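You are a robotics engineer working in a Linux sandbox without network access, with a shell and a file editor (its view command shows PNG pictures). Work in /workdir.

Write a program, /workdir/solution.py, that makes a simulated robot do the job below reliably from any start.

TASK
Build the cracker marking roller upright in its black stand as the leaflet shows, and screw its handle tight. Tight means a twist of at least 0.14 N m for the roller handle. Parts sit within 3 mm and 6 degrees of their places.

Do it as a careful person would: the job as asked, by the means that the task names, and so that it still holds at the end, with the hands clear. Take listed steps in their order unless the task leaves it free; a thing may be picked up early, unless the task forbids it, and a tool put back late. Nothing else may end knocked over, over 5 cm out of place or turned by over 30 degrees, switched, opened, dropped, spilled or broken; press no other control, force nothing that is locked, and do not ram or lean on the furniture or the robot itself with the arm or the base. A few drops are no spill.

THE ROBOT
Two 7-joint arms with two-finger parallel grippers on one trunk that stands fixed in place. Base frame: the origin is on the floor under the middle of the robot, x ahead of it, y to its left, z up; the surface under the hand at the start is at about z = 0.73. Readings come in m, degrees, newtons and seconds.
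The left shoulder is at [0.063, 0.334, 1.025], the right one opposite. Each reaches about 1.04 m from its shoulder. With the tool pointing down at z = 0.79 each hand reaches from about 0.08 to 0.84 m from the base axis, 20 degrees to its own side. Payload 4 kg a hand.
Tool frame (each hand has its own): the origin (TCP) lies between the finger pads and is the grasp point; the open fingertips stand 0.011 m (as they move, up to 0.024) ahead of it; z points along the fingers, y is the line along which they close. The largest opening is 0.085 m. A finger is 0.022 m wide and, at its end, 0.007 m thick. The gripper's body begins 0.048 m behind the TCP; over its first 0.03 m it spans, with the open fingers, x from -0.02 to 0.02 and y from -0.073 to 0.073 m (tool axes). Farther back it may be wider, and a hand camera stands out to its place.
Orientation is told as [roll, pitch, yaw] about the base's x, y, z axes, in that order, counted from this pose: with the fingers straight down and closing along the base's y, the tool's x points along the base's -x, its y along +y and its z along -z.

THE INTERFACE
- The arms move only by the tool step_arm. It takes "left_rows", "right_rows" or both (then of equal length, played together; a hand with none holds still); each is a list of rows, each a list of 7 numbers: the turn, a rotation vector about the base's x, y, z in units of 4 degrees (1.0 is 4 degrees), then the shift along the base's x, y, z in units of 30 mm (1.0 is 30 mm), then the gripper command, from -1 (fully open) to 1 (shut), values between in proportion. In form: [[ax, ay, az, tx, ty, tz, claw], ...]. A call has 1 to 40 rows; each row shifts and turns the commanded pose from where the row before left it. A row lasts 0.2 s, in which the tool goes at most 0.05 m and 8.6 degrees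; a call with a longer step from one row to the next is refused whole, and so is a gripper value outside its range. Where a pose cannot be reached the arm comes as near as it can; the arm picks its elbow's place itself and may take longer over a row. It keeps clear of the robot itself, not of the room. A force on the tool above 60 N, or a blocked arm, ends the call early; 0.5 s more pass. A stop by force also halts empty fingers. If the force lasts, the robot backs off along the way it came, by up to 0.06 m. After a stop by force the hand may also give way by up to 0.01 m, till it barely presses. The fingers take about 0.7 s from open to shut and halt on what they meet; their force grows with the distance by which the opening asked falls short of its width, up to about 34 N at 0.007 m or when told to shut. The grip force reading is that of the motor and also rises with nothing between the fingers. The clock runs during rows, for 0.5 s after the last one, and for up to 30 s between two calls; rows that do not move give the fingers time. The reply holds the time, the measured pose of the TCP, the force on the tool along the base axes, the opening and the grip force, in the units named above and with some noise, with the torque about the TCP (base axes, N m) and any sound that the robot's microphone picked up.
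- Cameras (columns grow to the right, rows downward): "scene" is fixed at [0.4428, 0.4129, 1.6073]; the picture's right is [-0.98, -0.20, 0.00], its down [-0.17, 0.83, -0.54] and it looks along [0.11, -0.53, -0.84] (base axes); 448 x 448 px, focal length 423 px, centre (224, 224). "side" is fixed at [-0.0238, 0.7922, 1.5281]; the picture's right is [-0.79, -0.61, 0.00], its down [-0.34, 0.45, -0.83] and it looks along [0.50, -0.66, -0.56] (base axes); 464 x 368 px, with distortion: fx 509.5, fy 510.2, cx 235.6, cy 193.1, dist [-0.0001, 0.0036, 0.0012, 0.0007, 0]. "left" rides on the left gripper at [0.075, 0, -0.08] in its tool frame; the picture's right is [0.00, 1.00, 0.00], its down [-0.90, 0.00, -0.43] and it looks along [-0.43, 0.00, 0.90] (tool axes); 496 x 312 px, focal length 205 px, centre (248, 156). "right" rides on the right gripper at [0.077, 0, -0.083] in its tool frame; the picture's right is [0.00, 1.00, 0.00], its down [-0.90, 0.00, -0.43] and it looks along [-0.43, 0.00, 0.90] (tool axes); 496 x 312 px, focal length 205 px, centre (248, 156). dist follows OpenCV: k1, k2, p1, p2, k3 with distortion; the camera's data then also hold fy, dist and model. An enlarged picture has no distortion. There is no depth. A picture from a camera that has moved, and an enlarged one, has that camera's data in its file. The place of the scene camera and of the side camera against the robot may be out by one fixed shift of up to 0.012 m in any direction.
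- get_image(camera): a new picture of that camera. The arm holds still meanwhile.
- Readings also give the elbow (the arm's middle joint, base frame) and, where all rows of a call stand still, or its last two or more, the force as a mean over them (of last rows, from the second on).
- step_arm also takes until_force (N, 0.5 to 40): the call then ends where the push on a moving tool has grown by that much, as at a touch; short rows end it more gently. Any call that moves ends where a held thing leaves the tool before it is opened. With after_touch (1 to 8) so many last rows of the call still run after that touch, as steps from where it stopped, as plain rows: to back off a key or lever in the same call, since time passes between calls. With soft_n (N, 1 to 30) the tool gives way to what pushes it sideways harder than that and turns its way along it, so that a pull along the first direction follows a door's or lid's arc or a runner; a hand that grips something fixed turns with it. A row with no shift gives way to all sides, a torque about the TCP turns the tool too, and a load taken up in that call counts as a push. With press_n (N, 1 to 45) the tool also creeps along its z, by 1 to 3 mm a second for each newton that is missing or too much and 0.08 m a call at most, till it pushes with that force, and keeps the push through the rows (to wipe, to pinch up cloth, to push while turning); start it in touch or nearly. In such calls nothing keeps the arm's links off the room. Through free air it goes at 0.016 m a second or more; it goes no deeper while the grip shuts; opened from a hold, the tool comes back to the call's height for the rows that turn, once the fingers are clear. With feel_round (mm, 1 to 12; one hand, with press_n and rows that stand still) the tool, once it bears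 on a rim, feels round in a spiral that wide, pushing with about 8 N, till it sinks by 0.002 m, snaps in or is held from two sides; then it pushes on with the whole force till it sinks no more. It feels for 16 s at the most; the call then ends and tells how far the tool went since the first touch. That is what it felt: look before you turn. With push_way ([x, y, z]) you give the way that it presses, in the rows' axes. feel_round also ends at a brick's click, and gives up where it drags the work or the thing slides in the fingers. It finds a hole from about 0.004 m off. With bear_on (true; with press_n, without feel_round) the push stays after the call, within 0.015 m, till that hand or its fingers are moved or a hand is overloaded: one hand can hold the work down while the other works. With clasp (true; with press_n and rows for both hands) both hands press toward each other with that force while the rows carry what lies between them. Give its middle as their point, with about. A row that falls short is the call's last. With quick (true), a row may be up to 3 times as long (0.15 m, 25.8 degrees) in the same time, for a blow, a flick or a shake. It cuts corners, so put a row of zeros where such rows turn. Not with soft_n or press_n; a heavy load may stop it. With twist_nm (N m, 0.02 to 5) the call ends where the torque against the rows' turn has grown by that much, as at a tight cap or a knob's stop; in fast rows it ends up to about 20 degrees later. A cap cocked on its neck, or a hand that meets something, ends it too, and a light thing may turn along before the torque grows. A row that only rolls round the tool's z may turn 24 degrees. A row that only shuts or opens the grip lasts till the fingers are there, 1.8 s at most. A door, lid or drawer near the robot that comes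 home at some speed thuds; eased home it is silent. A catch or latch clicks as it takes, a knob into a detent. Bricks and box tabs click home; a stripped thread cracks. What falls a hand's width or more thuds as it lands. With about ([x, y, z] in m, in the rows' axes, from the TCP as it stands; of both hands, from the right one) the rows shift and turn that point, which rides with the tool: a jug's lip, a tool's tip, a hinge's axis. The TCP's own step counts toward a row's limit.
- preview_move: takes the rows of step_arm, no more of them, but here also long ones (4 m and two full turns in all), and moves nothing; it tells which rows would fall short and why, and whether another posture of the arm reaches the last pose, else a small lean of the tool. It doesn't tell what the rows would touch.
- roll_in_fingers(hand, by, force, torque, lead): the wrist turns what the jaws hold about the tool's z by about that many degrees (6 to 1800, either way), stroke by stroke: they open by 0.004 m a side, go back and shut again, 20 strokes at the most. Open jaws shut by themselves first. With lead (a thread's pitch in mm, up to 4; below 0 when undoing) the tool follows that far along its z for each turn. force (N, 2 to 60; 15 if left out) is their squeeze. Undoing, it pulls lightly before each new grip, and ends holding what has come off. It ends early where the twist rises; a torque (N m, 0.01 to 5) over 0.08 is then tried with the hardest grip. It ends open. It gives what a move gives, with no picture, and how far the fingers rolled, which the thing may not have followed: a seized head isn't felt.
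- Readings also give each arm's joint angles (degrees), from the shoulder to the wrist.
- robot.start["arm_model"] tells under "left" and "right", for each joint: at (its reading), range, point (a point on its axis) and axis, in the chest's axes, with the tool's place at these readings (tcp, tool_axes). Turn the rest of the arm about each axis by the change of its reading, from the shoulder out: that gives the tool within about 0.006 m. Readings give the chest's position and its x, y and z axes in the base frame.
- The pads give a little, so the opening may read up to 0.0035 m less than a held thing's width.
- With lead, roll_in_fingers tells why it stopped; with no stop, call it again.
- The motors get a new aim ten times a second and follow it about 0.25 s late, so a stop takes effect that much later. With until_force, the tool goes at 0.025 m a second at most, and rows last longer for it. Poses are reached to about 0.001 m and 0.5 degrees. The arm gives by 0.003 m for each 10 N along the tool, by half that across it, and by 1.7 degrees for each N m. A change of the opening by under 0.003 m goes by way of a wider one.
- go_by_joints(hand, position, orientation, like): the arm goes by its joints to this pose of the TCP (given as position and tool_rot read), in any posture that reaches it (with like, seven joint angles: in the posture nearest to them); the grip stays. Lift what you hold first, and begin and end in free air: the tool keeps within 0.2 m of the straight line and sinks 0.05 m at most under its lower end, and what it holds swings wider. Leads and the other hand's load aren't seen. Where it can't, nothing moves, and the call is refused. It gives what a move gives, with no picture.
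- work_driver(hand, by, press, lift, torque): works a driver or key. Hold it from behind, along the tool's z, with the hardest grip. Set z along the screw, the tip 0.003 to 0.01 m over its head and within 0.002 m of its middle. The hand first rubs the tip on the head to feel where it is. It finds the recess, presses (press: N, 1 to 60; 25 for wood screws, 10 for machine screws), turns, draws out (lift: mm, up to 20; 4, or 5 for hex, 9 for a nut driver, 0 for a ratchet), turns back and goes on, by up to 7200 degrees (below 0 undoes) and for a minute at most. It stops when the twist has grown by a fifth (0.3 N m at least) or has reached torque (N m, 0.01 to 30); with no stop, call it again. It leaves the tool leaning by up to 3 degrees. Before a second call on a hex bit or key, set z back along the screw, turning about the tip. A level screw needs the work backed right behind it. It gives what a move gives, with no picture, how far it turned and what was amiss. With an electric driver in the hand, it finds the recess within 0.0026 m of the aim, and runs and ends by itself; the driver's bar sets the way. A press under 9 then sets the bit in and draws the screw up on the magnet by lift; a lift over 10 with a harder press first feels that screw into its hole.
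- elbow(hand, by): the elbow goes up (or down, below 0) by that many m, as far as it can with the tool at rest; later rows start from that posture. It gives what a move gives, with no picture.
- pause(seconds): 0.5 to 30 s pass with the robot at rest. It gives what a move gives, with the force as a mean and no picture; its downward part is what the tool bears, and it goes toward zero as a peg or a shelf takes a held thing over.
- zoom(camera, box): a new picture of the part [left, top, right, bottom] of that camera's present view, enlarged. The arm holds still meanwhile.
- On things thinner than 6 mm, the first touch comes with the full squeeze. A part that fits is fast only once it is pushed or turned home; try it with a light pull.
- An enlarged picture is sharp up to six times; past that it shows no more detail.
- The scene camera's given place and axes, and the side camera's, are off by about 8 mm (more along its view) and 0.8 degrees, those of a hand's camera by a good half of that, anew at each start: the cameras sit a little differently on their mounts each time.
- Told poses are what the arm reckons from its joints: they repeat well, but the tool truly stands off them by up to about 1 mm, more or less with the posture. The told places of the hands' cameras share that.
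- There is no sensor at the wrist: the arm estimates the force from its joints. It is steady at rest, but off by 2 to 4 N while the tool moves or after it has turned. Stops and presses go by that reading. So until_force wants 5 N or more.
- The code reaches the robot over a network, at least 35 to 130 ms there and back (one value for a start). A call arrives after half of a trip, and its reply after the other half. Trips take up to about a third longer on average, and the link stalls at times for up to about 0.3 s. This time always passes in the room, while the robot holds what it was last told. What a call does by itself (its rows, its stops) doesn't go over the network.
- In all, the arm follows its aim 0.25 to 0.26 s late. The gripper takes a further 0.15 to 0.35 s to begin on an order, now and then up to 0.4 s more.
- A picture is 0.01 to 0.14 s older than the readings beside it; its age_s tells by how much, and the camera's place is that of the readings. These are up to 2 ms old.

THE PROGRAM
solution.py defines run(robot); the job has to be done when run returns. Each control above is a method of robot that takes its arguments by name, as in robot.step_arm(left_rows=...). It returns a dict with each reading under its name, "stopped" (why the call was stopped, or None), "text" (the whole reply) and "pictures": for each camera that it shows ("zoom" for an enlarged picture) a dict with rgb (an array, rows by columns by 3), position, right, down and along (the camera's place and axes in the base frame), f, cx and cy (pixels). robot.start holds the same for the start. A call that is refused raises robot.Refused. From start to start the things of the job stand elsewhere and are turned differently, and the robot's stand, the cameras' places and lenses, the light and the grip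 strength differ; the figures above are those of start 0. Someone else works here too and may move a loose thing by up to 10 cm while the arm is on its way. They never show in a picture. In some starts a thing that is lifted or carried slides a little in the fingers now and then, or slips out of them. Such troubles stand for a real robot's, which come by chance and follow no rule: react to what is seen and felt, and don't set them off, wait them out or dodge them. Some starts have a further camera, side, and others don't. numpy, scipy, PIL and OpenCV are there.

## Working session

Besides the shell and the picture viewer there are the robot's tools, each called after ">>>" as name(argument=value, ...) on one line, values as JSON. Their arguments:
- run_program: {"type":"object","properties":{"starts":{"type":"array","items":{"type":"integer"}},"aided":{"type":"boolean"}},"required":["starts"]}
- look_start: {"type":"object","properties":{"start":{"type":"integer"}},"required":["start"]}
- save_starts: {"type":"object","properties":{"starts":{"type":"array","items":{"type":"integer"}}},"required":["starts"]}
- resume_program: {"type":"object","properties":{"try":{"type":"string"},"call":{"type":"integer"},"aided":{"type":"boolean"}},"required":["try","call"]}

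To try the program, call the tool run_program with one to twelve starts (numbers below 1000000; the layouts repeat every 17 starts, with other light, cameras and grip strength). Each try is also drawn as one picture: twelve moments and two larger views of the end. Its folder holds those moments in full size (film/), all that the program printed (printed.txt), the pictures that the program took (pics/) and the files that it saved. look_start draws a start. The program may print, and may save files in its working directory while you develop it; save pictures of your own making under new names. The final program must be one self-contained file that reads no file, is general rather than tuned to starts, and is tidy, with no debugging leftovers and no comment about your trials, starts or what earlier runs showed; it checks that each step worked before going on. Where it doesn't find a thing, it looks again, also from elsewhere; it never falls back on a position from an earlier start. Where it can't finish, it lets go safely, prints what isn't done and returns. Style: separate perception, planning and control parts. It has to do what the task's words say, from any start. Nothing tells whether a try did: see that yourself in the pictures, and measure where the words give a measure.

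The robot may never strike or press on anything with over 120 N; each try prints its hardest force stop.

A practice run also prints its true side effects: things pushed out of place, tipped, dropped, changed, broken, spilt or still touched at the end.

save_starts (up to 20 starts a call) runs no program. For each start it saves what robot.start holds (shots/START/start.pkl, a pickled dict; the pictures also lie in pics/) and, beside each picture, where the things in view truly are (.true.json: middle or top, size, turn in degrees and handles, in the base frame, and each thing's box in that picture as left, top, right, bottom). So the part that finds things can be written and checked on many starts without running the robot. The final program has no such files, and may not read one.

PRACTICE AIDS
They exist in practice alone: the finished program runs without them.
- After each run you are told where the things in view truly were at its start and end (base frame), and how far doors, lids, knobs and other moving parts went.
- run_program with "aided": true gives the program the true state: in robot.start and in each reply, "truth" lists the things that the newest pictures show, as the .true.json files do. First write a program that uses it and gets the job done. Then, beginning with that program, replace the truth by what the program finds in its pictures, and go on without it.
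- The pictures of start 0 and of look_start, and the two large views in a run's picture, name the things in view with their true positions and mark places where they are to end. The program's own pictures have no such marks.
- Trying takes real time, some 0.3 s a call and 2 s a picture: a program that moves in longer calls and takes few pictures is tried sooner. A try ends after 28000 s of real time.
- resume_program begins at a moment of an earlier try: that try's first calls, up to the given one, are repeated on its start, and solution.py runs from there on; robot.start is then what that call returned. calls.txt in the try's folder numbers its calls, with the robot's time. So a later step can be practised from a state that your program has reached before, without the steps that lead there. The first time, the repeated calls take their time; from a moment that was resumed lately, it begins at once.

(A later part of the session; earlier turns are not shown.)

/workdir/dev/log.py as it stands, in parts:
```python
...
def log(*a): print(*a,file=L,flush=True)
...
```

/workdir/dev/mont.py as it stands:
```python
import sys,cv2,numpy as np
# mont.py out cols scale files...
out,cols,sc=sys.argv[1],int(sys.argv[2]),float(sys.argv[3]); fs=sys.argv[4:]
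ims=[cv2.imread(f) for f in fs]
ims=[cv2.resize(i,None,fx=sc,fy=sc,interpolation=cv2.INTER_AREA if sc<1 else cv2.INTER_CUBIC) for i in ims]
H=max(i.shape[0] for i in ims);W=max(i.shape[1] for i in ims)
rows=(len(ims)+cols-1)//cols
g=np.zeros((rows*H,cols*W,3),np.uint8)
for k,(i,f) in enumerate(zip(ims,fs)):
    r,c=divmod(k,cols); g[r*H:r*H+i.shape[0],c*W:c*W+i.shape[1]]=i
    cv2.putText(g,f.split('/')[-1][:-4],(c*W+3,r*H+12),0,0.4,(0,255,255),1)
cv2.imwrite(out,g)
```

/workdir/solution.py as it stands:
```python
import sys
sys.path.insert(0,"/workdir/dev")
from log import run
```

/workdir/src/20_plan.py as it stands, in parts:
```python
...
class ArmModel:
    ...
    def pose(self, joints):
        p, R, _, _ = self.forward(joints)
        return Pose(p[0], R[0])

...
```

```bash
                    self.survey()
                self.mount(kind)
                attempts, is_current = 0, True
                print(f"Step {len(self.scene.mounted)}: the {kind} is in place.")
            except Trouble as trouble:
                attempts, is_current = attempts + 1, False
                print(f"With the {kind}: {trouble}.")
                if attempts == self.ATTEMPTS:
                    return

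    def finish(self):
        """Put down whatever is held and take both hands clear."""
        for hand in sorted(self.hands.values(), key=lambda hand: hand.held is None):
            try:
                if hand.held is not None:
                    self.set_down(hand)
                self.park(hand)
            except Trouble as trouble:
                print(f"While clearing the {hand.name} hand: {trouble}.")


def run(robot):
    builder = Builder(robot)
    builder.build()
    builder.finish()
    missing = STEPS[len(builder.scene.mounted):]
    print(f"Not done; still to be mounted: {', '.join(missing)}." if missing else "The roller is built.")
EOF
python3 - <<'EOF'
def sub(f,a,b,n=1):
    s=open(f).read(); assert s.count(a)>=1,(f,a); open(f,'w').write(s.replace(a,b) if n==0 else s.replace(a,b,n))
f='/workdir/src/21_strokes.py'
sub(f,'''def seat_of''','''def is_free(stroke, thing, scene):
    """Whether the open hand keeps off all other things on this way down to a part."""
    balls = place_balls(hand_balls(open_width(thing.kind)), *stroke.samples())
    return table_obstacles(scene, thing).clearance(balls).min() > 0.0015


def seat_of''')
sub(f,'''def free_spots(scene, without, near):
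    """A few roomy places on the board, near a given place."""''','''def free_spots(scene):
    """A few roomy places on the board, near where both hands work with ease."""''')
sub(f,'table_obstacles(scene, without).clearance(np.pad(spots','table_obstacles(scene).clearance(np.pad(spots')
sub(f,'(spots - near)','(spots - AHEAD)')
sub('/workdir/src/40_job.py','free_spots(self.scene, None)','free_spots(self.scene)',0)
sub('/workdir/src/40_job.py','''        self.done = 0        # how many of the steps\n''','')
sub('/workdir/src/00_head.py','\nMAX_OPENING','AHEAD = np.array([0.5, 0, BOARD_Z])    # a place that both hands reach with ease\n\nMAX_OPENING')
sub('/workdir/src/20_plan.py','@dataclass\nclass Stroke','@dataclass(eq=False)\nclass Stroke')
sub('/workdir/src/20_plan.py','is_free','is_clear',0)
EOF
cat > dev/log.py <<'EOF'
"""dev wrapper: logs calls and fits; solution.py imports this"""
import sys,os,time,pickle,traceback,builtins,copy as _c
import numpy as np, cv2
import sol
from sol import *
np.set_printoptions(precision=4,suppress=True,linewidth=250)
L=None; N=[0]; T0=time.time(); SEEN=[0]
def log(*a): print(*a,file=L,flush=True)
def mm(v): return np.round(np.asarray(v)*1000,1)
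def slim(x):
    if isinstance(x,Picture):
        y=_c.copy(x); y.rgb=x.rgb.astype(np.uint8); y.log=None; y.colour=x.colour[0,0].copy(); y._directions={}; y.hidden_beyond=x.hidden_beyond.astype(np.float16); y.camera=_c.copy(x.camera); return y
    if isinstance(x,(list,tuple)): return type(x)(slim(v) for v in x)
    if isinstance(x,dict): return {k:slim(v) for k,v in x.items()}
    return _c.deepcopy(x) if isinstance(x,(Scene,Thing)) else x
def draw(pic,items,scale=1):
    im=cv2.resize(pic.rgb[...,::-1].astype(np.uint8),None,fx=scale,fy=scale,interpolation=cv2.INTER_CUBIC)
    for shape,pose in items:
        sp=pic.eye.inverse()@pose; P,T,Wt=edges_in_view(shape,sp); seen=sp.apply(P)
        for (u,v),ok in zip((pic.pixels(seen)+0.5)*scale-0.5,pic.shows(seen)):
            if abs(u)<5000 and abs(v)<5000: cv2.circle(im,(int(u*8),int(v*8)),7,(255,0,255) if ok else (255,255,0),-1,cv2.LINE_AA,3)
    return im
SC=[]
def wrap(name,after):
    f=getattr(sol,name)
    def g(*a,**k):
        SEEN[0]+=1; tag='%03d_%s'%(SEEN[0],name); pickle.dump(slim(a),open('ov/%s.pkl'%tag,'wb')); del SC[:]
        r=f(*a,**k); after(tag,r,*a); return r
    setattr(sol,name,g)
_bf=sol.best_fit
def bf(*a,**k):
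    r=_bf(*a,**k); SC.append(round(float(r[0]),2)); return r
sol.best_fit=bf
def save(tag,ims): cv2.imwrite('ov/%s.jpg'%tag,np.hstack(ims),[1,92])
def tl(p): return round(np.degrees(angle_between(p.axis,EZ)))
def a_survey(tag,r,scene,pics,wanted):
    log('#',tag,len(scene.loose),'of',len(wanted),'board',scene.board.pose.p,'stand',scene.stand.pose.p,'leaflet',scene.leaflet and scene.leaflet.p)
    for t in scene.loose: log('#    ',t.kind,t.pose.p,tl(t.pose))
    save(tag,[draw(p,[(SHAPES[x.kind],x.pose) for x in scene.loose+[scene.stand,scene.board]]) for p in pics])
def a_again(tag,r,thing,pic,scene):
    log('#',tag,thing.kind,SC,r and (r.pose.p,'moved',mm(r.pose.p-thing.pose.p),'tilt',tl(thing.pose),tl(r.pose))); save(tag,[draw(pic,[(SHAPES[thing.kind],(r or thing).pose)])])
def a_held(tag,r,part,pic):
    log('#',tag,part.kind,SC,r and ('moved',mm(r.pose.p-part.pose.p),'turned',np.degrees(np.cross(part.pose.axis,r.pose.axis)).round(1))); save(tag,[draw(pic.in_tool_frame(),[(SHAPES[part.kind],(r or part).pose)])])
def a_seat(tag,r,scene,pic):
    log('#',tag,r,SC,'stand',scene.stand.pose.p,'axle',mm(scene.axle.p-scene.stand.pose.p),'tip',scene.on_rod(0.14),mm(scene.on_rod(0.14)-scene.stand.pose.p)[:2])
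    save(tag,[draw(pic,[(block_shape,scene.stand.pose),(stack_shape(scene),scene.axle)] if scene.mounted else [(stand_shape,scene.stand.pose)])])
def a_place(tag,r,kind,pose,pic):
    log('#',tag,kind,r,SC); save(tag,[draw(pic,[(top_shape(kind),pose)])])
def a_hole(tag,r,h,pic): log('#',tag,h.pose.axis,r.pose.axis)
for n,a in (('read_survey',a_survey),('see_again',a_again),('see_held',a_held),('see_seat',a_seat),('is_in_place',a_place),('with_hole_found',a_hole)): wrap(n,a)
def method(cls,name,show):
    f=getattr(cls,name)
    def g(self,*a,**k):
        t=time.process_time(); r=f(self,*a,**k); s=show(self,r,*a)
        if s is not None: log('>',name,s,'cpu %.0f'%(time.process_time()-t))
        return r
    setattr(cls,name,g)
def st(s): return '%s cost %.1f lean %s at %s z %s J %s'%(s.hand,s.cost,s.lean,s.poses[0].p.round(3),s.poses[0].axis.round(2),np.degrees(s.joints).round().astype(int))
method(Builder,'follow_route',lambda b,r,*a:st(r))
method(Builder,'mounting_leans',lambda b,r,k:{h:{l:round(float(c),1) for l,c in v.items()} for h,v in r.items()})
method(Builder,'carrying_leans',lambda b,r,*a:{h:{l:round(float(c),1) for l,c in v.items()} for h,v in r.items()})
method(Builder,'rank_grasps',lambda b,r,*a:[(s.hand[0],s.lean,round(float(s.cost),1)) for s in sorted(r,key=lambda s:s.cost)[:5]])
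method(Builder,'felt_twist',lambda b,r,*a:round(r,2))
method(Hand,'feel',lambda h,r,*a:'left %.1f'%(r*1000))
_cc=Builder.calibrate_cameras
def cc(b,views,pads):
    pickle.dump(slim((views,pads)),open('ov/calib.pkl','wb')); _cc(b,views,pads)
    for h in b.hands.values(): log('# calib',h.name,mm(h.camera.mount.p-h.camera.told_mount.p),np.degrees(turn_between(h.camera.told_mount.R,h.camera.mount.R)).round(2))
Builder.calibrate_cameras=cc
class Proxy:
    def __init__(s,robot): s.robot=robot; s.start=robot.start; s.Refused=robot.Refused; s.last=dict(robot.start)
    def __getattr__(s,name):
        def call(**k):
            try: r=getattr(s.robot,name)(**k)
            except s.Refused as e: log('REFUSED',name,e); raise
            N[0]+=1; h=k.get('hand') or k.get('camera') or ('left' if 'left_rows' in k else 'right')
            if name=='zoom':
                if h in HANDS:
                    R=Rotation.from_euler('xyz',s.last[h+'_tool_rot'],degrees=True).as_matrix()@FINGERS_DOWN
                    m=Pose(np.array(s.last[h+'_position']),R).inverse()@told_eye(r['pictures']['zoom'])
                    log(N[0],'zoom',h,k['box'],'mount',mm(m.p),np.degrees(Rotation.from_matrix(m.R).as_euler('xyz')).round(2),r.get(h+'_position'))
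                return r
            s.last.update(r); rows=k.get(h+'_rows')
            extra=[x for x in r if (' ' in x and x.split(' ')[0] not in('chest','left_joint','right_joint','stops','left','right','stopped','hardest')) or 'sound' in x or 'heard' in x]
            log(N[0],'t%.0f'%r['t'],h[0],name[:4],'' if rows is None else 'n%d d%s c%.2f'%(len(rows),mm(np.sum(rows,0)[3:6]*0.03),rows[0][6]),{a:b for a,b in k.items() if a in('until_force','twist_nm','press_n','soft_n','feel_round')} or '',
                r[h+'_position'],'w',r[h+'_width'],'F',r[h+'_wrist_force'],'Tz',r[h+'_torque'][2],('STOP '+r['stopped'][:110]) if r['stopped'] else '',[(x,r[x]) for x in extra] or '',
                ('J',np.round(r[h+'_joint angles']).astype(int).tolist()) if rows is None else '')
            return r
        return call
def run(robot,main=None):
    global L
    os.makedirs('ov',exist_ok=True); L=open('log.txt','w'); notes=[]
    def pr(*a):
        s=' '.join(map(str,a)); log('!!',s)
        if not s.startswith('Step'): notes.append(s[:110])
    sol.print=pr
    try: (main or sol.run)(Proxy(robot))
    except Exception: log(traceback.format_exc()); notes.append(traceback.format_exc()[-400:])
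    print(' | '.join(notes[:3]+notes[3:][-3:]),'real %.0f'%(time.time()-T0))
EOF
cat > dev/mk.sh <<'EOF'
#!/bin/bash
cd /workdir; cat src/*.py > dev/sol.py
if [ "$1" = final ]; then cp dev/sol.py solution.py; else
printf 'import sys\nsys.path.insert(0,"/workdir/dev")\nfrom log import run\n' > solution.py; fi
python3 -c "import sys; sys.path.insert(0,'dev'); import sol" && python3 -m pyflakes dev/sol.py 2>/dev/null; true
EOF
chmod +x dev/mk.sh; dev/mk.sh; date
```

```text
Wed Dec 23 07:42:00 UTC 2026
```

>>> run_program(starts=[1])

```text
start 1: the program ran to its end; ended at 1177 s after 437 calls; force stops 0; side effects: roller wheel on the floor; picture: runs/020_start1/film.png
truly, at the start (base frame, m): roller stand middle [0.563, -0.112, 0.76], turned 99.0 degrees; roller axle middle [0.38, -0.12, 0.752], turned 99.0 degrees; guide ring middle [0.346, -0.386, 0.745], turned -71.0 degrees; short spacer middle [0.353, 0.027, 0.746], turned -141.0 degrees; marking wheel middle [0.431, 0.13, 0.746], turned 124.0 degrees; long spacer middle [0.525, -0.294, 0.751], turned 82.0 degrees; marking wheel middle [0.536, -0.368, 0.746], turned 142.0 degrees; long spacer middle [0.452, -0.058, 0.751], turned -114.0 degrees; marking wheel middle [0.53, 0.069, 0.746], turned 71.0 degrees; short spacer middle [0.54, -0.457, 0.746], turned -15.0 degrees; guide ring middle [0.624, 0.131, 0.745], turned -31.0 degrees; roller handle middle [0.386, -0.253, 0.77], turned -13.0 degrees; grey prep board middle [0.48, -0.11, 0.735], turned -90.0 degrees
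truly, at the end (base frame, m): roller stand middle [0.563, -0.112, 0.76], turned 99.0 degrees; roller axle middle [0.563, -0.111, 0.846], turned -81.0 degrees; guide ring middle [0.346, -0.386, 0.745], turned -71.0 degrees; short spacer middle [0.353, 0.027, 0.746], turned -141.0 degrees; marking wheel middle [0.177, -0.216, 0.006], turned -24.0 degrees; long spacer middle [0.525, -0.294, 0.751], turned 82.0 degrees; marking wheel middle [0.5, 0.009, 0.746], turned -5.0 degrees; long spacer middle [0.562, -0.111, 0.851], turned -139.0 degrees; marking wheel middle [0.562, -0.111, 0.834], turned 50.0 degrees; short spacer middle [0.562, -0.111, 0.822], turned 39.0 degrees; guide ring middle [0.562, -0.111, 0.811], turned -41.0 degrees; roller handle middle [0.386, -0.253, 0.77], turned -13.0 degrees; grey prep board middle [0.48, -0.11, 0.735], turned -90.0 degrees; red cloth middle [0.69, -0.614, 0.735], its own corners [[0.825, -0.543, 0.731], [0.818, -0.689, 0.731], [0.567, -0.714, 0.731], [0.56, -0.578, 0.731]], 56% lying open
With the marking wheel: the marking wheel has left the fingers. | With the marking wheel: the stand is no longer where it was. | With the marking wheel: the marking wheel has left the fingers. | With the marking wheel: the marking wheel has left the fingers. | With the marking wheel: the stand is no longer where it was. | Not done; still to be mounted: marking wheel, long spacer, marking wheel, short spacer, guide ring, handle. real 1877
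```

```bash
cd /workdir; d=$(ls -d runs/* | tail -1); echo $d; cut -c1-220 $d/log.txt | head -120
```

```text
runs/020_start1
2 t4 r go_b   [0.5361, -0.2895, 0.9706] w 0.0852 F [-1.1, 0.0, -0.3] Tz 0.14   ('J', [28, 25, 27, 92, -4, 61, -100])
3 t9 r go_b   [0.4193, -0.4296, 0.9999] w 0.0852 F [-0.8, 2.9, -1.2] Tz 0.0   ('J', [-2, 0, 8, 120, 10, 42, -26])
4 t10 r step n3 d[ 0.7 -0.4  0.1] c-1.00  [0.4206, -0.4303, 1.0] w 0.0852 F [-0.8, 1.9, 0.0] Tz 0.12  [('left_mean force', [1.05, -1.41, 0.4]), ('right_mean force', [-0.98, 2.14, -0.06])] 
> follow_route right cost -1.5 lean None at [ 0.42 -0.43  1.  ] z [ 0.3  -0.17 -0.94] J [-12   0  -2 120  10  42 -26] cpu 0
5 t20 l go_b   [0.373, 0.0911, 1.0674] w 0.0852 F [-0.2, -4.2, 2.1] Tz 0.75   ('J', [52, 0, -1, 108, 24, 58, -63])
6 t21 l step n3 d[ 0.9 -0.   0. ] c-1.00  [0.3747, 0.091, 1.0674] w 0.0852 F [-0.5, -4.0, 2.8] Tz 0.62  [('left_mean force', [-0.26, -4.58, 2.99]), ('right_mean force', [-1.46, 1.86, 0.07])] 
> follow_route left cost 0.7 lean None at [0.374 0.091 1.067] z [ 0.42 -0.   -0.91] J [ 62   0  10 108  23  58 -62] cpu 0
7 zoom left [128, 174, 367, 290] mount [ 77.3  -0.3 -83.5] [-25.43   0.05  89.93] None
8 zoom left [82, 0, 413, 208] mount [ 77.3  -0.3 -83.5] [-25.43   0.06  89.94] None
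9 t31 l go_b   [0.4789, 0.2117, 1.0667] w 0.0852 F [0.1, -4.8, 2.8] Tz 0.16   ('J', [-5, 16, -5, 89, -24, 77, 97])
10 t32 l step n3 d[ 0.1 -0.   0.7] c-1.00  [0.4789, 0.2118, 1.0677] w 0.0852 F [-1.1, -4.1, 1.1] Tz 0.4  [('left_mean force', [-0.95, -4.34, 0.91]), ('right_mean force', [-0.24, 1.78, -0.67])] 
> follow_route left cost 0.8 lean None at [0.479 0.212 1.067] z [-0.   -0.42 -0.91] J [ -4  16  -3  89 -25  77  97] cpu 0
11 zoom left [128, 174, 367, 290] mount [ 77.   -0.1 -83.8] [-25.44  -0.05  89.98] None
12 zoom left [82, 0, 413, 208] mount [ 77.   -0.1 -83.8] [-25.44  -0.04  89.97] None
13 t36 l go_b   [0.3397, 0.5006, 1.0001] w 0.0852 F [-0.4, -4.9, 2.3] Tz 0.59   ('J', [-30, 6, 2, 109, 0, 65, 62])
14 t37 l step n3 d[ 0.3 -0.6 -0.1] c-1.00  [0.3407, 0.4994, 1.0001] w 0.0852 F [0.6, -6.8, 1.6] Tz 0.46  [('left_mean force', [0.75, -6.01, 2.18]), ('right_mean force', [0.17, 1.51, -1.57])] 
> follow_route left cost -2.5 lean None at [0.34 0.5  1.  ] z [ 0.  0. -1.] J [-32   6  -1 109   0  65  61] cpu 0
15 t39 r go_b   [0.4163, -0.3084, 1.0819] w 0.0852 F [-1.9, 2.2, -1.2] Tz 0.11   ('J', [6, -6, 1, 108, 2, 60, -5])
16 t40 r step n3 d[ 0.1 -0.7 -0.1] c-1.00  [0.4165, -0.3092, 1.0816] w 0.0852 F [-2.0, 2.2, -1.0] Tz 0.0  [('left_mean force', [2.12, -4.29, 2.99]), ('right_mean force', [-2.03, 2.27, -1.12])] 
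> follow_route right cost 0.3 lean None at [ 0.416 -0.309  1.082] z [ 0.31 -0.   -0.95] J [  4  -6   0 109   2  60  -5] cpu 0
17 zoom right [128, 174, 367, 290] mount [ 77.8  -0.3 -82.7] [-25.46  -0.    89.9 ] None
18 zoom right [82, 0, 413, 208] mount [ 77.7  -0.3 -82.7] [-25.45  -0.    89.9 ] None
19 t47 r go_b   [0.4785, -0.1698, 1.0683] w 0.0852 F [0.7, 0.7, -0.8] Tz -0.13   ('J', [62, 33, 50, 72, -1, 92, -105])
20 t48 r step n3 d[0.3 0.5 0.2] c-1.00  [0.4793, -0.1691, 1.0688] w 0.0852 F [0.1, 1.3, 0.2] Tz 0.05  [('left_mean force', [-0.27, -5.05, 1.53]), ('right_mean force', [0.05, 1.22, 0.29])] 
> follow_route right cost 0.6 lean None at [ 0.479 -0.169  1.068] z [-0.   -0.42 -0.91] J [  62   34   51   72   -2   93 -105] cpu 0
21 zoom right [128, 174, 367, 290] mount [ 76.6  -1.  -83. ] [-25.45  -0.02  90.  ] None
22 zoom right [82, 0, 413, 208] mount [ 76.6  -1.  -83. ] [-25.45  -0.02  90.  ] None
# calib left [ 6.8  3.6 -2.1] [-0.07  0.05 -0.24]
# calib right [ 3.8  4.4 -4.4] [-0.05 -0.05  0.68]
# 001_read_survey 11 of 11 board [ 0.4803 -0.1108  0.735 ] stand [ 0.5634 -0.1126  0.76  ] leaflet [ 0.7023 -0.1889  0.73  ]
#     axle [ 0.3801 -0.0508  0.752 ] 90
#     guide ring [0.6244 0.1304 0.745 ] 0
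#     marking wheel [ 0.5361 -0.3682  0.746 ] 0
#     guide ring [ 0.346 -0.386  0.745] 0
#     marking wheel [0.5302 0.0685 0.746 ] 0
#     short spacer [ 0.5402 -0.4575  0.746 ] 0
#     long spacer [ 0.5253 -0.2942  0.751 ] 0
#     long spacer [ 0.4523 -0.0585  0.751 ] 0
#     marking wheel [0.4312 0.1295 0.746 ] 0
#     handle [ 0.3861 -0.2531  0.77  ] 0
#     short spacer [0.3533 0.0266 0.746 ] 0
> mounting_leans {'left': {70: 1.1, 62: 1.1, 78: 1.3}, 'right': {70: 1.5, 62: 1.5, 78: 1.8}} cpu 0
> rank_grasps [('l', 70, 1.4), ('l', 78, 1.6), ('l', 62, 2.0), ('r', 70, 2.2), ('r', 78, 2.2)] cpu 0
23 t75 l step n3 d[0. 0. 0.] c-0.04  [0.3407, 0.4995, 1.0001] w 0.044 F [-0.9, -3.7, 2.6] Tz 0.3  [('left_mean force', [-0.73, -4.12, 2.25]), ('right_mean force', [0.01, 0.93, 0.42])] 
24 t80 r go_b   [0.4201, -0.4301, 1.0] w 0.0852 F [-0.5, 1.8, -1.0] Tz 0.02   ('J', [-3, 0, 8, 120, 10, 42, -26])
25 t82 r step n3 d[-0.1  0.1  0. ] c-1.00  [0.4201, -0.4299, 1.0001] w 0.0852 F [-0.5, 1.7, -0.6] Tz 0.1  [('left_mean force', [-1.33, -3.19, 1.33]), ('right_mean force', [-0.29, 1.79, -0.65])] 
> follow_route right cost -1.9 lean None at [ 0.42 -0.43  1.  ] z [ 0.3  -0.17 -0.94] J [-12   0  -2 120  10  42 -26] cpu 0
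26 t84 l go_b   [0.4904, 0.2556, 0.9393] w 0.044 F [-0.9, -4.3, 2.9] Tz 0.28   ('J', [13, 29, -1, 89, 7, 70, 44])
27 t87 l go_b   [0.3798, -0.0752, 0.8277] w 0.044 F [0.9, -2.7, 0.2] Tz 0.4   ('J', [56, 53, -3, 69, 14, 77, 27])
28 t88 l step n3 d[ 0.1 -0.2 -0.1] c-0.04  [0.3801, -0.0753, 0.8278] w 0.044 F [1.9, -5.2, 1.0] Tz 0.22  [('left_mean force', [1.83, -4.88, 1.21]), ('right_mean force', [-0.84, 1.57, -1.75])] 
> follow_route left cost 1.4 lean 70 at [ 0.38  -0.075  0.828] z [ 0.    0.34 -0.94] J [57 53 -2 69 12 76 28] cpu 0
29 zoom left [102, 69, 385, 247] mount [ 76.5  -0.2 -83.4] [-25.43  -0.02  89.91] None
# 002_see_again axle [0.85, 0.79] (array([ 0.3797, -0.0509,  0.7516]), 'moved', array([-0.4, -0.2, -0.4]), 'tilt', 90, 90)
30 t90 l step n3 d[-0.3 -0.4 -0.2] c-0.04  [0.3791, -0.0761, 0.8275] w 0.044 F [1.2, -5.2, 0.2] Tz 0.52  [('left_mean force', [0.96, -5.09, 0.4]), ('right_mean force', [-0.8, 1.13, -1.37])] 
31 t93 l step n14 d[  0.7   0.4 -59.9] c-0.04 {'until_force': 6.0} [0.3805, -0.0758, 0.7668] w 0.044 F [-0.7, 1.6, 2.1] Tz -0.07  [('left_mean force', [-0.94, 1.26, 1.76]), ('right_mean force', [-0.79, 1.74, -1.01])] 
> feel left 1.1 cpu 0
32 t95 l step n3 d[0. 0. 0.] c1.00  [0.3804, -0.0761, 0.7672] w 0.024 F [-2.1, 0.7, 3.4] Tz -0.2  [('left_mean force', [-1.19, 1.13, 2.75]), ('right_mean force', [-0.78, 1.82, -0.8])] 
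33 t97 l step n6 d[-0.6  0.4 60.4] c1.00  [0.3804, -0.0759, 0.8278] w 0.024 F [0.2, 1.9, 0.3] Tz -0.2  [('left_mean force', [-0.2, 2.26, 0.0]), ('right_mean force', [-1.52, 2.19, -0.1])] 
34 zoom left [83, 89, 398, 287] mount [ 76.5  -0.2 -83.4] [-25.46   0.01  89.94] None
# 003_see_held axle [0.68] ('moved', array([-5.2, -0. ,  3.4]), 'turned', array([-0. ,  0.5, -0. ]))
35 t100 l go_b   [0.7014, 0.0669, 1.0183] w 0.024 F [-0.2, 0.6, 3.3] Tz -0.23   ('J', [38, 38, 5, 70, 36, 52, 5])
36 t102 l go_b   [0.8126, 0.324, 1.2983] w 0.024 F [0.8, 1.6, 1.0] Tz -0.71   ('J', [19, 23, 12, 72, 58, 27, -14])
37 t106 l go_b   [0.7972, 0.13, 1.1307] w 0.024 F [0.9, 2.9, 2.9] Tz -0.76   ('J', [8, 29, -2, 88, 76, -14, -29])
38 t109 l go_b   [0.547, -0.0165, 1.0303] w 0.024 F [-0.1, 1.7, 0.2] Tz -0.19   ('J', [-1, 35, -12, 104, 95, -57, -45])
39 t111 l go_b   [0.5475, -0.0169, 0.8609] w 0.024 F [-2.2, 1.1, 0.8] Tz 0.08   ('J', [0, 56, -12, 106, 84, -57, -19])
40 t112 l step n3 d[ 0.2  0.3 -0.1] c1.00  [0.5483, -0.0163, 0.8608] w 0.024 F [-2.8, 0.4, 1.8] Tz 0.15  [('left_mean force', [-2.96, 0.76, 1.95]), ('right_mean force', [-1.2, 2.76, -1.4])] 
> follow_route left cost 0.8 lean None at [ 0.548 -0.017  0.861] z [ 0.15 -0.92 -0.35] J [  1  56 -10 106  84 -58 -19] cpu 0
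41 zoom left [135, 118, 355, 256] mount [ 77.4   0.1 -83.5] [-25.41  -0.04  90.  ] None
# 004_see_seat True [0.68] stand [ 0.5634 -0.1119  0.76  ] axle [ 0.  0. 16.] tip [ 0.5634 -0.1119  0.946 ] [0. 0.]
42 t114 l step n7 d[ 12.3 -78.6  -5. ] c1.00  [0.5607, -0.0945, 0.8554] w 0.024 F [-1.7, 0.9, 1.8] Tz -0.03  [('left_mean force', [-1.22, 1.53, 1.79]), ('right_mean force', [-1.84, 2.36, -1.71])] 
43 zoom left [90, 98, 391, 287] mount [ 77.4  -0.  -83.6] [-25.42  -0.03  89.99] None
# 005_see_held axle [0.82] ('moved', array([-0.1, -0.1, -0.1]), 'turned', array([ 0. , -0.3,  0. ]))
44 t116 l step n3 d[-0.2 -0.4  0.4] c1.00  [0.5599, -0.095, 0.8563] w 0.024 F [-1.1, 2.5, 1.6] Tz -0.02  [('left_mean force', [-0.98, 2.13, 2.04]), ('right_mean force', [-2.3, 2.1, -1.53])] 
45 t117 l step n4 d[  0.6   0.1 -10.5] c1.00  [0.5612, -0.0951, 0.8453] w 0.024 F [-0.7, -0.4, 1.4] Tz -0.11  [('left_mean force', [-0.57, 0.14, 1.35]), ('right_mean force', [-2.54, 1.89, -1.46])] 
46 t119 l step n3 d[-0.7  0.2  0.5] c1.00  [0.56, -0.095, 0.8466] w 0.024 F [-1.1, 1.3, 1.9] Tz -0.09  [('left_mean force', [-1.01, 1.41, 1.46]), ('right_mean force', [-2.34, 2.13, -1.45])] 
47 t120 l step n3 d[ 0.5  0.1 -0.8] c1.00  [0.5607, -0.0944, 0.8451] w 0.024 F [-0.4, 1.8, 1.9] Tz -0.29  [('left_mean force', [-0.29, 1.6, 2.18]), ('right_mean force', [-1.98, 2.35, -1.5])] 
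48 t123 l step n11 d[ -0.2  -0.5 -40.3] c1.00 {'until_force': 6.0} [0.5608, -0.0961, 0.8051] w 0.024 F [-0.2, -1.2, -1.9] Tz 0.33  [('left_mean force', [-0.6, -0.86, -1.21]), ('right_mean force', [-1.78, 2.0, -1.17])] 
> feel left 1.3 cpu 0
49 t124 l step n3 d[0. 0. 0.] c-0.04  [0.5607, -0.0961, 0.8052] w 0.044 F [-1.6, 0.9, 0.1] Tz 0.38  [('left_mean force', [-1.08, 0.33, -0.63]), ('right_mean force', [-1.74, 1.97, -0.95])] 
50 t126 l step n6 d[-9.  55.6 20.6] c-0.04  [0.5516, -0.0401, 0.8256] w 0.044 F [-1.2, 1.0, -0.8] Tz 0.2  [('left_mean force', [-1.77, 0.6, -1.05]), ('right_mean force', [-1.7, 1.93, -1.12])] 
51 zoom left [161, 126, 325, 229] mount [ 77.5  -0.4 -83.4] [-25.43  -0.03  90.01] None
# 006_is_in_place axle True [0.86]
!! Step 1: the axle is in place.
> mounting_leans {'left': {50: 1.5, 56: 0.7}, 'right': {50: 1.5, 56: 0.9}} cpu 1
> rank_grasps [('l', 56, 0.9), ('l', 56, 1.0), ('l', 56, 1.0), ('l', 56, 1.1), ('l', 56, 1.3)] cpu 1
52 t130 l step n3 d[0. 0. 0.] c-0.84  [0.5517, -0.0401, 0.8257] w 0.078 F [-0.4, 1.0, -0.8] Tz 0.16  [('left_mean force', [-0.61, 1.05, -0.8]), ('right_mean force', [-1.37, 1.85, -1.02])] 
53 t133 l go_b   [0.6201, 0.1365, 0.8215] w 0.078 F [-0.7, -0.9, -1.5] Tz 0.06   ('J', [-5, 51, -2, 109, 79, -48, -24])
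54 t135 l step n3 d[ 0.2  1.1 -0.2] c-0.84  [0.6205, 0.1389, 0.8212] w 0.078 F [-0.6, -1.3, -0.3] Tz 0.23  [('left_mean force', [-0.89, -0.54, 0.28]), ('right_mean force', [-1.92, 1.9, -1.71])] 
> follow_route left cost 0.9 lean 56 at [0.62  0.138 0.821] z [ 0.41 -0.72 -0.56] J [ -4  51   0 109  79 -49 -24] cpu 0
55 zoom left [140, 168, 348, 299] mount [ 77.1  -0.3 -83.9] [-25.42  -0.09  89.95] None
# 007_see_again guide ring [0.94, 0.94] (array([0.6239, 0.131 , 0.745 ]), 'moved', array([-0.5,  0.6,  0. ]), 'tilt', 0, 0)
56 t136 l step n3 d[-0.7 -0.8  0.1] c-0.84  [0.6198, 0.1381, 0.8212] w 0.078 F [-1.3, 0.4, 1.1] Tz 0.23  [('left_mean force', [-1.01, 0.84, 1.34]), ('right_mean force', [-2.12, 1.79, -1.48])] 
57 t140 l step n14 d[ -0.    0.  -59.9] c-0.84 {'until_force': 6.0} [0.6199, 0.138, 0.7612] w 0.078 F [0.2, -2.7, -1.6] Tz 0.1  [('left_mean force', [0.12, -2.55, -1.84]), ('right_mean force', [-1.76, 1.71, -1.92])] 
> feel left 0.2 cpu 0
58 t141 l step n3 d[0. 0. 0.] c1.00  [0.6199, 0.1382, 0.7614] w 0.058 F [0.7, -1.0, -2.0] Tz 0.1  [('left_mean force', [0.5, -1.54, -1.82]), ('right_mean force', [-1.6, 1.74, -1.91])] 
59 t143 l step n6 d[-0.1 -0.1 59.9] c1.00  [0.6197, 0.1382, 0.8209] w 0.058 F [-0.8, -0.5, -2.1] Tz 0.0  [('left_mean force', [-0.49, -0.84, -2.05]), ('right_mean force', [-1.1, 1.46, -1.85])] 
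60 zoom left [134, 150, 348, 285] mount [ 77.5   0.2 -83.7] [-25.42  -0.06  89.97] None
# 008_see_held guide ring [0.9] ('moved', array([-1.3,  0. ,  0.6]), 'turned', array([-0.4,  1.9, -0.6]))
61 t146 l go_b   [0.531, -0.0415, 0.9888] w 0.058 F [-0.1, -0.4, -1.4] Tz 0.09   ('J', [17, 26, -5, 112, 87, -32, -55])
62 t147 l step n3 d[0.6 0.2 0.2] c1.00  [0.5326, -0.0411, 0.9893] w 0.058 F [0.3, -0.2, -1.1] Tz -0.19  [('left_mean force', [0.0, -0.2, -0.97]), ('right_mean force', [-2.32, 1.75, -1.33])] 
> follow_route left cost 0.6 lean None at [ 0.532 -0.041  0.989] z [ 0.34 -0.74 -0.59] J [ 18  26  -4 112  87 -33 -55] cpu 0
63 zoom left [149, 130, 345, 254] mount [ 77.4  -0.  -83.5] [-25.43  -0.05  89.97] None
# 009_see_seat True [0.47, 0.43] stand [ 0.5634 -0.1121  0.76  ] axle [ 0.  -1.8 16. ] tip [ 0.5626 -0.1107  0.946 ] [-0.7  1.4]
64 t150 l step n7 d[ 26.8 -62.8  -5.4] c1.00  [0.5591, -0.1038, 0.9836] w 0.0576 F [-1.3, -0.6, -0.1] Tz 0.37  [('left_mean force', [-1.26, -1.15, -0.61]), ('right_mean force', [-1.83, 1.46, -1.05])] 
65 zoom left [135, 152, 348, 286] mount [ 77.1   0.2 -83.7] [-25.42  -0.1   89.95] None
# 010_see_held guide ring [0.91] ('moved', array([-2.4, -0. ,  1. ]), 'turned', array([0.2, 1.9, 0.3]))
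66 t151 l step n3 d[ 0.9 -1.2  3.1] c1.00  [0.5598, -0.105, 0.9866] w 0.0576 F [2.3, -1.5, -2.9] Tz -0.13  [('left_mean force', [2.29, -1.52, -2.36]), ('right_mean force', [-1.57, 1.35, -0.77])] 
67 t153 l step n4 d[ 0.2 -0.  -9.9] c1.00  [0.5598, -0.1054, 0.9768] w 0.0576 F [1.1, -0.6, -0.5] Tz -0.1  [('left_mean force', [0.49, -0.76, -0.08]), ('right_mean force', [-0.93, 1.28, -1.07])] 
68 t154 l step n3 d[ 0.2  0.4 -0.1] c1.00  [0.5601, -0.1051, 0.9768] w 0.0576 F [-0.2, -0.9, -0.7] Tz 0.08  [('left_mean force', [-0.27, -0.54, -0.94]), ('right_mean force', [-0.95, 1.2, -1.02])] 
69 t161 l step n31 d[   0.5   -2.5 -144.1] c1.00 {'until_force': 6.0} [0.5612, -0.1081, 0.8323] w 0.0576 F [1.0, 1.4, -0.1] Tz -0.13  [('left_mean force', [1.05, 0.3, -0.4]), ('right_mean force', [-0.85, 1.7, -0.26])] 
> feel left 0.9 cpu 0
70 t162 l step n3 d[0. 0. 0.] c-0.84  [0.5603, -0.1074, 0.8321] w 0.0784 F [0.0, -0.1, 0.6] Tz 0.19  [('left_mean force', [0.25, 0.31, 0.2]), ('right_mean force', [-0.76, 1.87, -0.42])] 
71 t164 l step n6 d[-19.6  43.2  36.7] c-0.84  [0.5407, -0.0649, 0.8688] w 0.0784 F [0.4, -1.9, 0.6] Tz -0.07  [('left_mean force', [0.53, -0.94, 0.3]), ('right_mean force', [-0.35, 2.45, -0.81])] 
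72 zoom left [156, 120, 329, 229] mount [ 77.5  -0.  -83.6] [-25.44  -0.04  89.97] None
# 011_is_in_place guide ring True [0.84]
!! Step 2: the guide ring is in place.
> mounting_leans {'left': {30: 0.9, 42: 1.3, 50: 1.1, 56: 1.1}, 'right': {30: 0.9, 42: 1.3, 50: 1.2, 56: 1.3}} cpu 2
> rank_grasps [('r', 30, 1.2), ('r', 30, 1.3), ('r', 30, 1.3), ('r', 30, 1.3), ('l', 30, 1.4)] cpu 2
73 t171 r step n3 d[0. 0. 0.] c-0.27  [0.4202, -0.4298, 1.0001] w 0.054 F [0.0, 2.3, -0.6] Tz -0.1  [('left_mean force', [0.61, -1.44, 0.37]), ('right_mean force', [-0.07, 2.34, -0.62])] 
74 t175 l go_b   [0.6145, 0.4031, 0.9307] w 0.0784 F [0.5, -0.9, -0.4] Tz 0.19   ('J', [-4, 24, -1, 111, 31, 15, -13])
```

```bash
cd /workdir && python3 - <<'EOF'
s=open('dev/log.py').read()
s=s.replace("""if (' ' in x and x.split(' ')[0] not in(""","""if (' ' in x and 'mean force' not in x and x.split(' ')[0] not in(""")
s=s.replace("log(N[0],'t%.0f'%r['t'],","log(N[0],'t%.0f/%.0f'%(r['t'],time.time()-T0),")
open('dev/log.py','w').write(s)
EOF
cat > dev/v.sh <<'EOF'
#!/bin/bash
# v.sh run from to : compact log lines
sed -E "s/\('(left|right)_mean force', \[[^]]*\]\),? ?//g; s/\[\] //; s/array//g; s/np.float64//g; s/ +/ /g; s/ cpu [0-9]$//; s/; the commanded pose.*one//; s/ mount \[.*None//" /workdir/runs/$1*/log.txt | awk -v a=$2 -v b=$3 '/^[0-9]+ /{n=$1} n>=a&&n<=b' | cut -c1-${4:-200}
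EOF
chmod +x dev/v.sh; dev/v.sh 020 140 500 | grep -E '^(#|!|>|REF)|STOP' | grep -v -e '^#  *[a-z]' -e follow_route -e mounting_leans | head -70
```

```text
# 026_see_seat True [0.73, 0.67] stand [ 0.5635 -0.112 0.76 ] axle [-1. 0.2 16.1] tip [ 0.5626 -0.1109 0.9461] [-0.9 1.1]
# 027_see_held long spacer [0.89] ('moved', ([ 4.5, 0.2, -2.7]), 'turned', ([0.4, 8.1, 0.3]))
> feel left 0.9
# 028_is_in_place long spacer True [0.65]
!! Step 5: the long spacer is in place.
> rank_grasps [('r', 30, 0.7), ('r', 30, 0.8), ('r', 30, 0.8), ('r', 30, 0.8), ('r', 30, 0.8)]
# 029_see_again marking wheel [0.94, 0.94] (([0.4309, 0.1301, 0.746 ]), 'moved', ([-0.3, 0.6, 0. ]), 'tilt', 0, 0)
> feel left 0.6
# 030_see_held marking wheel [0.78] ('moved', ([-0.5, 0.1, -0.6]), 'turned', ([-0.2, 0.5, -0.1]))
161 t331 r go_b [0.5042, -0.0687, 0.9901] w 0.0 F [-0.6, 0.1, -1.7] Tz 0.08 STOP stopped (right hand): the held thing left the tool [('heard', 'thud')] ('J', [52, 27, 8, 89, 29, 62, -95])
!! With the marking wheel: the marking wheel has left the fingers.
# 031_read_survey 6 of 6 board [ 0.4803 -0.1108 0.735 ] stand [ 0.7335 -0.0809 0.76 ] leaflet [ 0.7023 -0.1889 0.73 ]
> rank_grasps [('r', 30, 0.9), ('r', 30, 0.9), ('r', 30, 0.9), ('r', 30, 0.9), ('r', 30, 0.9)]
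# 032_see_again marking wheel [0.95, 0.95] (([0.4884, 0.015 , 0.746 ]), 'moved', ([-0.3, 0.4, 0. ]), 'tilt', 0, 0)
> feel left 0.8
# 033_see_held marking wheel [0.79] ('moved', ([-0.2, -0.1, 0.4]), 'turned', ([0.3, 1.3, 0.2]))
# 034_see_seat False [0.13] stand [ 0.7335 -0.0809 0.76 ] axle [ 0. 0. 16.] tip [ 0.7335 -0.0809 0.946 ] [0. 0.]
!! With the marking wheel: the stand is no longer where it was.
# 035_read_survey 5 of 5 board [ 0.4803 -0.1108 0.735 ] stand [ 0.7339 -0.082 0.76 ] leaflet [ 0.7023 -0.1889 0.73 ]
206 t456 r go_b [0.4944, -0.1702, 1.0638] w 0.0 F [0.2, -1.1, 1.4] Tz 0.08 STOP stopped (right hand): the held thing left the tool [('heard', 'thud, thud, thud')] ('J', [59, 35, 49, 69, -1, 93, -104])
!! With the marking wheel: the marking wheel has left the fingers.
# 036_read_survey 5 of 6 board [ 0.4803 -0.1108 0.735 ] stand [ 0.7338 -0.0818 0.76 ] leaflet [ 0.7023 -0.1889 0.73 ]
# 037_read_survey 5 of 6 board [ 0.4803 -0.1108 0.735 ] stand [ 0.7317 -0.0729 0.76 ] leaflet [ 0.7023 -0.1889 0.73 ]
# 038_read_survey 5 of 6 board [ 0.4803 -0.1108 0.735 ] stand [ 0.7321 -0.0733 0.76 ] leaflet [ 0.7023 -0.1889 0.73 ]
> rank_grasps [('r', 30, 0.9), ('r', 30, 0.9), ('r', 30, 1.0), ('r', 30, 1.0), ('l', 42, 1.4)]
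# 039_see_again marking wheel [0.96, 0.96] (([ 0.5359, -0.3677, 0.746 ]), 'moved', ([-0.1, 0.4, 0. ]), 'tilt', 0, 0)
> feel left 0.2
# 040_see_held marking wheel [0.79] ('moved', ([ 0.4, -0. , -0.3]), 'turned', ([-0.3, 2.4, -0.2]))
# 041_see_seat False [0.17] stand [ 0.7321 -0.0733 0.76 ] axle [ 0. 0. 16.] tip [ 0.7321 -0.0733 0.946 ] [0. 0.]
!! With the marking wheel: the stand is no longer where it was.
# 042_read_survey 4 of 5 board [ 0.4803 -0.1108 0.735 ] stand [ 0.732 -0.0725 0.76 ] leaflet [ 0.7023 -0.1889 0.73 ]
# 043_read_survey 4 of 5 board [ 0.4803 -0.1108 0.735 ] stand [ 0.7339 -0.0831 0.76 ] leaflet [ 0.7023 -0.1889 0.73 ]
# 044_read_survey 4 of 5 board [ 0.4803 -0.1108 0.735 ] stand [ 0.7342 -0.0837 0.76 ] leaflet [ 0.7023 -0.1889 0.73 ]
# 045_see_seat False [0.14] stand [ 0.7342 -0.0837 0.76 ] axle [ 0. 0. 16.] tip [ 0.7342 -0.0837 0.946 ] [0. 0.]
!! With the marking wheel: the stand is no longer where it was.
# 046_read_survey 4 of 5 board [ 0.4803 -0.1108 0.735 ] stand [ 0.7341 -0.0831 0.76 ] leaflet [ 0.7023 -0.1889 0.73 ]
# 047_read_survey 4 of 5 board [ 0.4803 -0.1108 0.735 ] stand [ 0.7341 -0.082 0.76 ] leaflet [ 0.7023 -0.1889 0.73 ]
# 048_read_survey 4 of 5 board [ 0.4803 -0.1108 0.735 ] stand [ 0.7315 -0.0721 0.76 ] leaflet [ 0.7023 -0.1889 0.73 ]
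367 t973 r go_b [0.4726, -0.1985, 1.0578] w 0.004 F [0.2, 0.3, -0.3] Tz 0.11 STOP stopped (right hand): the held thing left the tool [('heard', 'thud')] ('J', [65, 29, 52, 81, 3, 84, -98])
!! With the marking wheel: the marking wheel has left the fingers.
# 049_read_survey 5 of 6 board [ 0.4803 -0.1108 0.735 ] stand [ 0.7336 -0.0807 0.76 ] leaflet [ 0.7023 -0.1889 0.73 ]
# 050_read_survey 5 of 6 board [ 0.4803 -0.1108 0.735 ] stand [ 0.5635 -0.1125 0.76 ] leaflet [ 0.7023 -0.1889 0.73 ]
# 051_read_survey 5 of 6 board [ 0.4803 -0.1108 0.735 ] stand [ 0.7322 -0.0748 0.76 ] leaflet [ 0.7023 -0.1889 0.73 ]
> rank_grasps [('r', 30, 1.0), ('l', 42, 1.2), ('r', 30, 1.2), ('r', 42, 1.3), ('l', 42, 1.4)]
# 052_see_again marking wheel [0.96, 0.7] (([ 0.6615, -0.2046, 0.7386]), 'moved', ([ 0.3, 0.5, -1.4]), 'tilt', 12, 10)
> feel left 1.0
# 053_see_held marking wheel [0.81] ('moved', ([-2.1, -0.1, 2.9]), 'turned', ([-0.8, -4.1, -0.4]))
# 054_see_seat False [0.09] stand [ 0.7322 -0.0748 0.76 ] axle [ 0. 0. 16.] tip [ 0.7322 -0.0748 0.946 ] [0. 0.]
!! With the marking wheel: the stand is no longer where it was.
432 t1166 r step n15 d[ -0.8 0.5 -63.8] c1.00 {'until_force': 6.0} [0.495, 0.0097, 0.7679] w 0.052 F [0.4, -0.7, 1.4] Tz -0.09 STOP stopped in row 14 (right hand): the force on the tool changed by as 
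433 t1167 r step n3 d[ 1.2 0.5 -4.4] c1.00 {'until_force': 6.0} [0.4955, 0.01, 0.7678] w 0.052 F [-1.0, 0.2, 0.0] Tz 0.17 STOP stopped in row 2 (right hand): the force on the tool changed by as much a
> feel left 4.3
!! Not done; still to be mounted: marking wheel, long spacer, marking wheel, short spacer, guide ring, handle.
```

```bash
cd /workdir && dev/v.sh 020 0 500 | grep -E 'see_held' | cut -c1-120; dev/v.sh 020 152 162 150; dev/v.sh 020 185 206 130 | grep -v -e zoom -e follow -e '^#  *[a-z]'
```

```text
# 003_see_held axle [0.68] ('moved', ([-5.2, -0. , 3.4]), 'turned', ([-0. , 0.5, -0. ]))
# 005_see_held axle [0.82] ('moved', ([-0.1, -0.1, -0.1]), 'turned', ([ 0. , -0.3, 0. ]))
# 008_see_held guide ring [0.9] ('moved', ([-1.3, 0. , 0.6]), 'turned', ([-0.4, 1.9, -0.6]))
# 010_see_held guide ring [0.91] ('moved', ([-2.4, -0. , 1. ]), 'turned', ([0.2, 1.9, 0.3]))
# 013_see_held short spacer [0.89] ('moved', ([-1.9, -0. , 1.3]), 'turned', ([-0.1, -5.5, -0. ]))
# 015_see_held short spacer [0.94] ('moved', ([ 0.7, 0. , -0.3]), 'turned', ([0.1, 4.5, 0.1]))
# 018_see_held marking wheel [0.8] ('moved', ([-0.2, -0.1, -0.7]), 'turned', ([-0.4, 0.5, -0.2]))
# 020_see_held marking wheel [0.75] ('moved', ([-0.2, 0.1, 0.5]), 'turned', ([ 0.3, -2.3, 0.2]))
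# 023_see_held long spacer [0.83] ('moved', ([-4.1, -0.1, 4.6]), 'turned', ([-0.3, -4.9, -0.1]))
# 025_see_held long spacer [0.85] ('moved', ([-0. , -0. , -1.9]), 'turned', ([ 0. , -5.8, 0. ]))
# 027_see_held long spacer [0.89] ('moved', ([ 4.5, 0.2, -2.7]), 'turned', ([0.4, 8.1, 0.3]))
# 030_see_held marking wheel [0.78] ('moved', ([-0.5, 0.1, -0.6]), 'turned', ([-0.2, 0.5, -0.1]))
# 033_see_held marking wheel [0.79] ('moved', ([-0.2, -0.1, 0.4]), 'turned', ([0.3, 1.3, 0.2]))
# 040_see_held marking wheel [0.79] ('moved', ([ 0.4, -0. , -0.3]), 'turned', ([-0.3, 2.4, -0.2]))
# 053_see_held marking wheel [0.81] ('moved', ([-2.1, -0.1, 2.9]), 'turned', ([-0.8, -4.1, -0.4]))
152 t316 r step n3 d[0. 0. 0.] c-0.74 [0.5464, -0.0748, 0.9195] w 0.0744 F [-0.9, 0.0, -0.6] Tz 0.14 
153 t318 r go_b [0.4277, 0.1306, 0.8241] w 0.0744 F [-1.5, 0.1, 0.4] Tz 0.21 ('J', [77, 49, 19, 84, 22, 45, -96])
154 t319 r step n3 d[ 0.6 -0.4 0.1] c-0.74 [0.4289, 0.1297, 0.8245] w 0.0744 F [-1.5, 0.4, 0.0] Tz 0.27 
> follow_route right cost 0.7 lean 30 at [0.428 0.13 0.824] z [ 0.48 -0.13 -0.87] J [ 76 49 18 85 23 45 -96]
155 zoom right [149, 136, 340, 256]
# 029_see_again marking wheel [0.94, 0.94] (([0.4309, 0.1301, 0.746 ]), 'moved', ([-0.3, 0.6, 0. ]), 'tilt', 0, 0)
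156 t321 r step n3 d[-1. 1.2 -0.3] c-0.74 [0.4277, 0.1317, 0.8238] w 0.0744 F [-0.5, 0.3, 0.1] Tz 0.18 
157 t324 r step n14 d[ 0.2 -0.8 -59.6] c-0.74 {'until_force': 6.0} [0.4282, 0.1303, 0.7641] w 0.0744 F [-0.3, -0.1, 0.2] Tz -0.05 
> feel left 0.6
158 t326 r step n3 d[0. 0. 0.] c1.00 [0.4281, 0.1303, 0.7643] w 0.0528 F [-0.6, 0.1, 0.0] Tz -0.07 
159 t328 r step n6 d[-0.2 0.6 59.9] c1.00 [0.4279, 0.1302, 0.8241] w 0.0528 F [-1.0, -0.1, -0.2] Tz -0.08 
160 zoom right [142, 143, 344, 270]
# 030_see_held marking wheel [0.78] ('moved', ([-0.5, 0.1, -0.6]), 'turned', ([-0.2, 0.5, -0.1]))
161 t331 r go_b [0.5042, -0.0687, 0.9901] w 0.0 F [-0.6, 0.1, -1.7] Tz 0.08 STOP stopped (right hand): the held thing left the tool [('heard', 'thud')
!! With the marking wheel: the marking wheel has left the fingers.
162 t336 r go_b [0.4197, -0.43, 1.0001] w 0.0 F [-1.1, -0.4, -0.9] Tz 0.09 ('J', [0, 0, 10, 120, 10, 42, -26])
185 t399 r step n6 d[-0.5 -0.2 58.8] c1.00 [0.4863, 0.0172, 0.8244] w 0.054 F [-1.4, 0.6, 0.5] Tz 0.16 
# 033_see_held marking wheel [0.79] ('moved', ([-0.2, -0.1, 0.4]), 'turned', ([0.3, 1.3, 0.2]))
187 t403 r go_b [0.6612, -0.0753, 0.9912] w 0.054 F [-1.8, 0.0, 0.3] Tz 0.18 ('J', [28, 34, -4, 77, 25, 48, -49])
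188 t404 r step n3 d[-0.1 -0.2 -0.4] c1.00 [0.6613, -0.0755, 0.9911] w 0.054 F [-1.2, -0.3, 0.7] Tz 0.16 
# 034_see_seat False [0.13] stand [ 0.7335 -0.0809 0.76 ] axle [ 0. 0. 16.] tip [ 0.7335 -0.0809 0.946 ] [0. 0.]
!! With the marking wheel: the stand is no longer where it was.
190 t407 r go_b [0.4193, -0.4304, 1.0005] w 0.054 F [-0.3, 0.5, 0.0] Tz 0.14 ('J', [-6, 0, 5, 120, 10, 42, -26])
191 t409 r step n3 d[ 0.7 0.4 -0.5] c1.00 [0.4204, -0.4293, 0.9995] w 0.054 F [-1.2, -0.4, 0.4] Tz 0.37 
192 t416 l go_b [0.3792, 0.093, 1.0628] w 0.0784 F [3.7, -1.4, 0.1] Tz 0.18 ('J', [40, 1, -11, 108, 23, 57, -62])
193 t417 l step n3 d[ 0.1 0.5 -0.3] c-0.84 [0.3793, 0.0931, 1.0628] w 0.0784 F [3.4, -2.5, 0.3] Tz 0.11 
195 t426 l go_b [0.4949, 0.2153, 1.0628] w 0.0784 F [-1.2, -1.5, -2.3] Tz 0.06 ('J', [-7, 18, -6, 87, -24, 76, 96])
196 t428 l step n3 d[-0.3 -0.1 -0.3] c-0.84 [0.4949, 0.2153, 1.0627] w 0.0784 F [-1.9, -1.3, -1.3] Tz 0.2 
198 t431 l go_b [0.3395, 0.5001, 0.9996] w 0.0784 F [2.6, -0.6, -1.9] Tz 0.55 ('J', [-28, 6, 4, 110, 0, 65, 62])
199 t432 l step n3 d[ 0.5 -0.1 0.4] c-0.84 [0.3399, 0.4998, 1.001] w 0.0784 F [1.2, -1.6, -1.5] Tz 0.15 
200 t434 r go_b [0.4255, -0.3072, 1.0767] w 0.054 F [-0.8, 0.0, 0.3] Tz 0.26 ('J', [3, -5, -2, 108, 1, 58, -5])
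201 t436 r step n3 d[ 0.2 -0.4 -0.2] c1.00 [0.426, -0.3084, 1.0764] w 0.054 F [-0.8, 0.1, 0.4] Tz 0.17 
203 t442 r go_b [0.4929, -0.1701, 1.0627] w 0.054 F [-0.1, -1.3, 1.2] Tz 0.25 ('J', [59, 35, 49, 70, -1, 92, -105])
204 t443 r step n3 d[ 0.6 -0.1 0.3] c1.00 [0.4944, -0.1703, 1.0637] w 0.054 F [0.5, -1.1, 1.1] Tz 0.14 
# 035_read_survey 5 of 5 board [ 0.4803 -0.1108 0.735 ] stand [ 0.7339 -0.082 0.76 ] leaflet [ 0.7023 -0.1889 0.73 ]
206 t456 r go_b [0.4944, -0.1702, 1.0638] w 0.0 F [0.2, -1.1, 1.4] Tz 0.08 STOP stopped (right hand): the held thing left the tool
!! With the marking wheel: the marking wheel has left the fingers.
```

```bash
cd /workdir/runs/020_start1/ov && python3 ../../../dev/mont.py /tmp/m.png 3 1 003_see_held.jpg 004_see_seat.jpg 009_see_seat.jpg 010_see_held.jpg 026_see_seat.jpg 027_see_held.jpg 028_is_in_place.jpg 029_see_again.jpg 030_see_held.jpg
```

```text
(no output)
```

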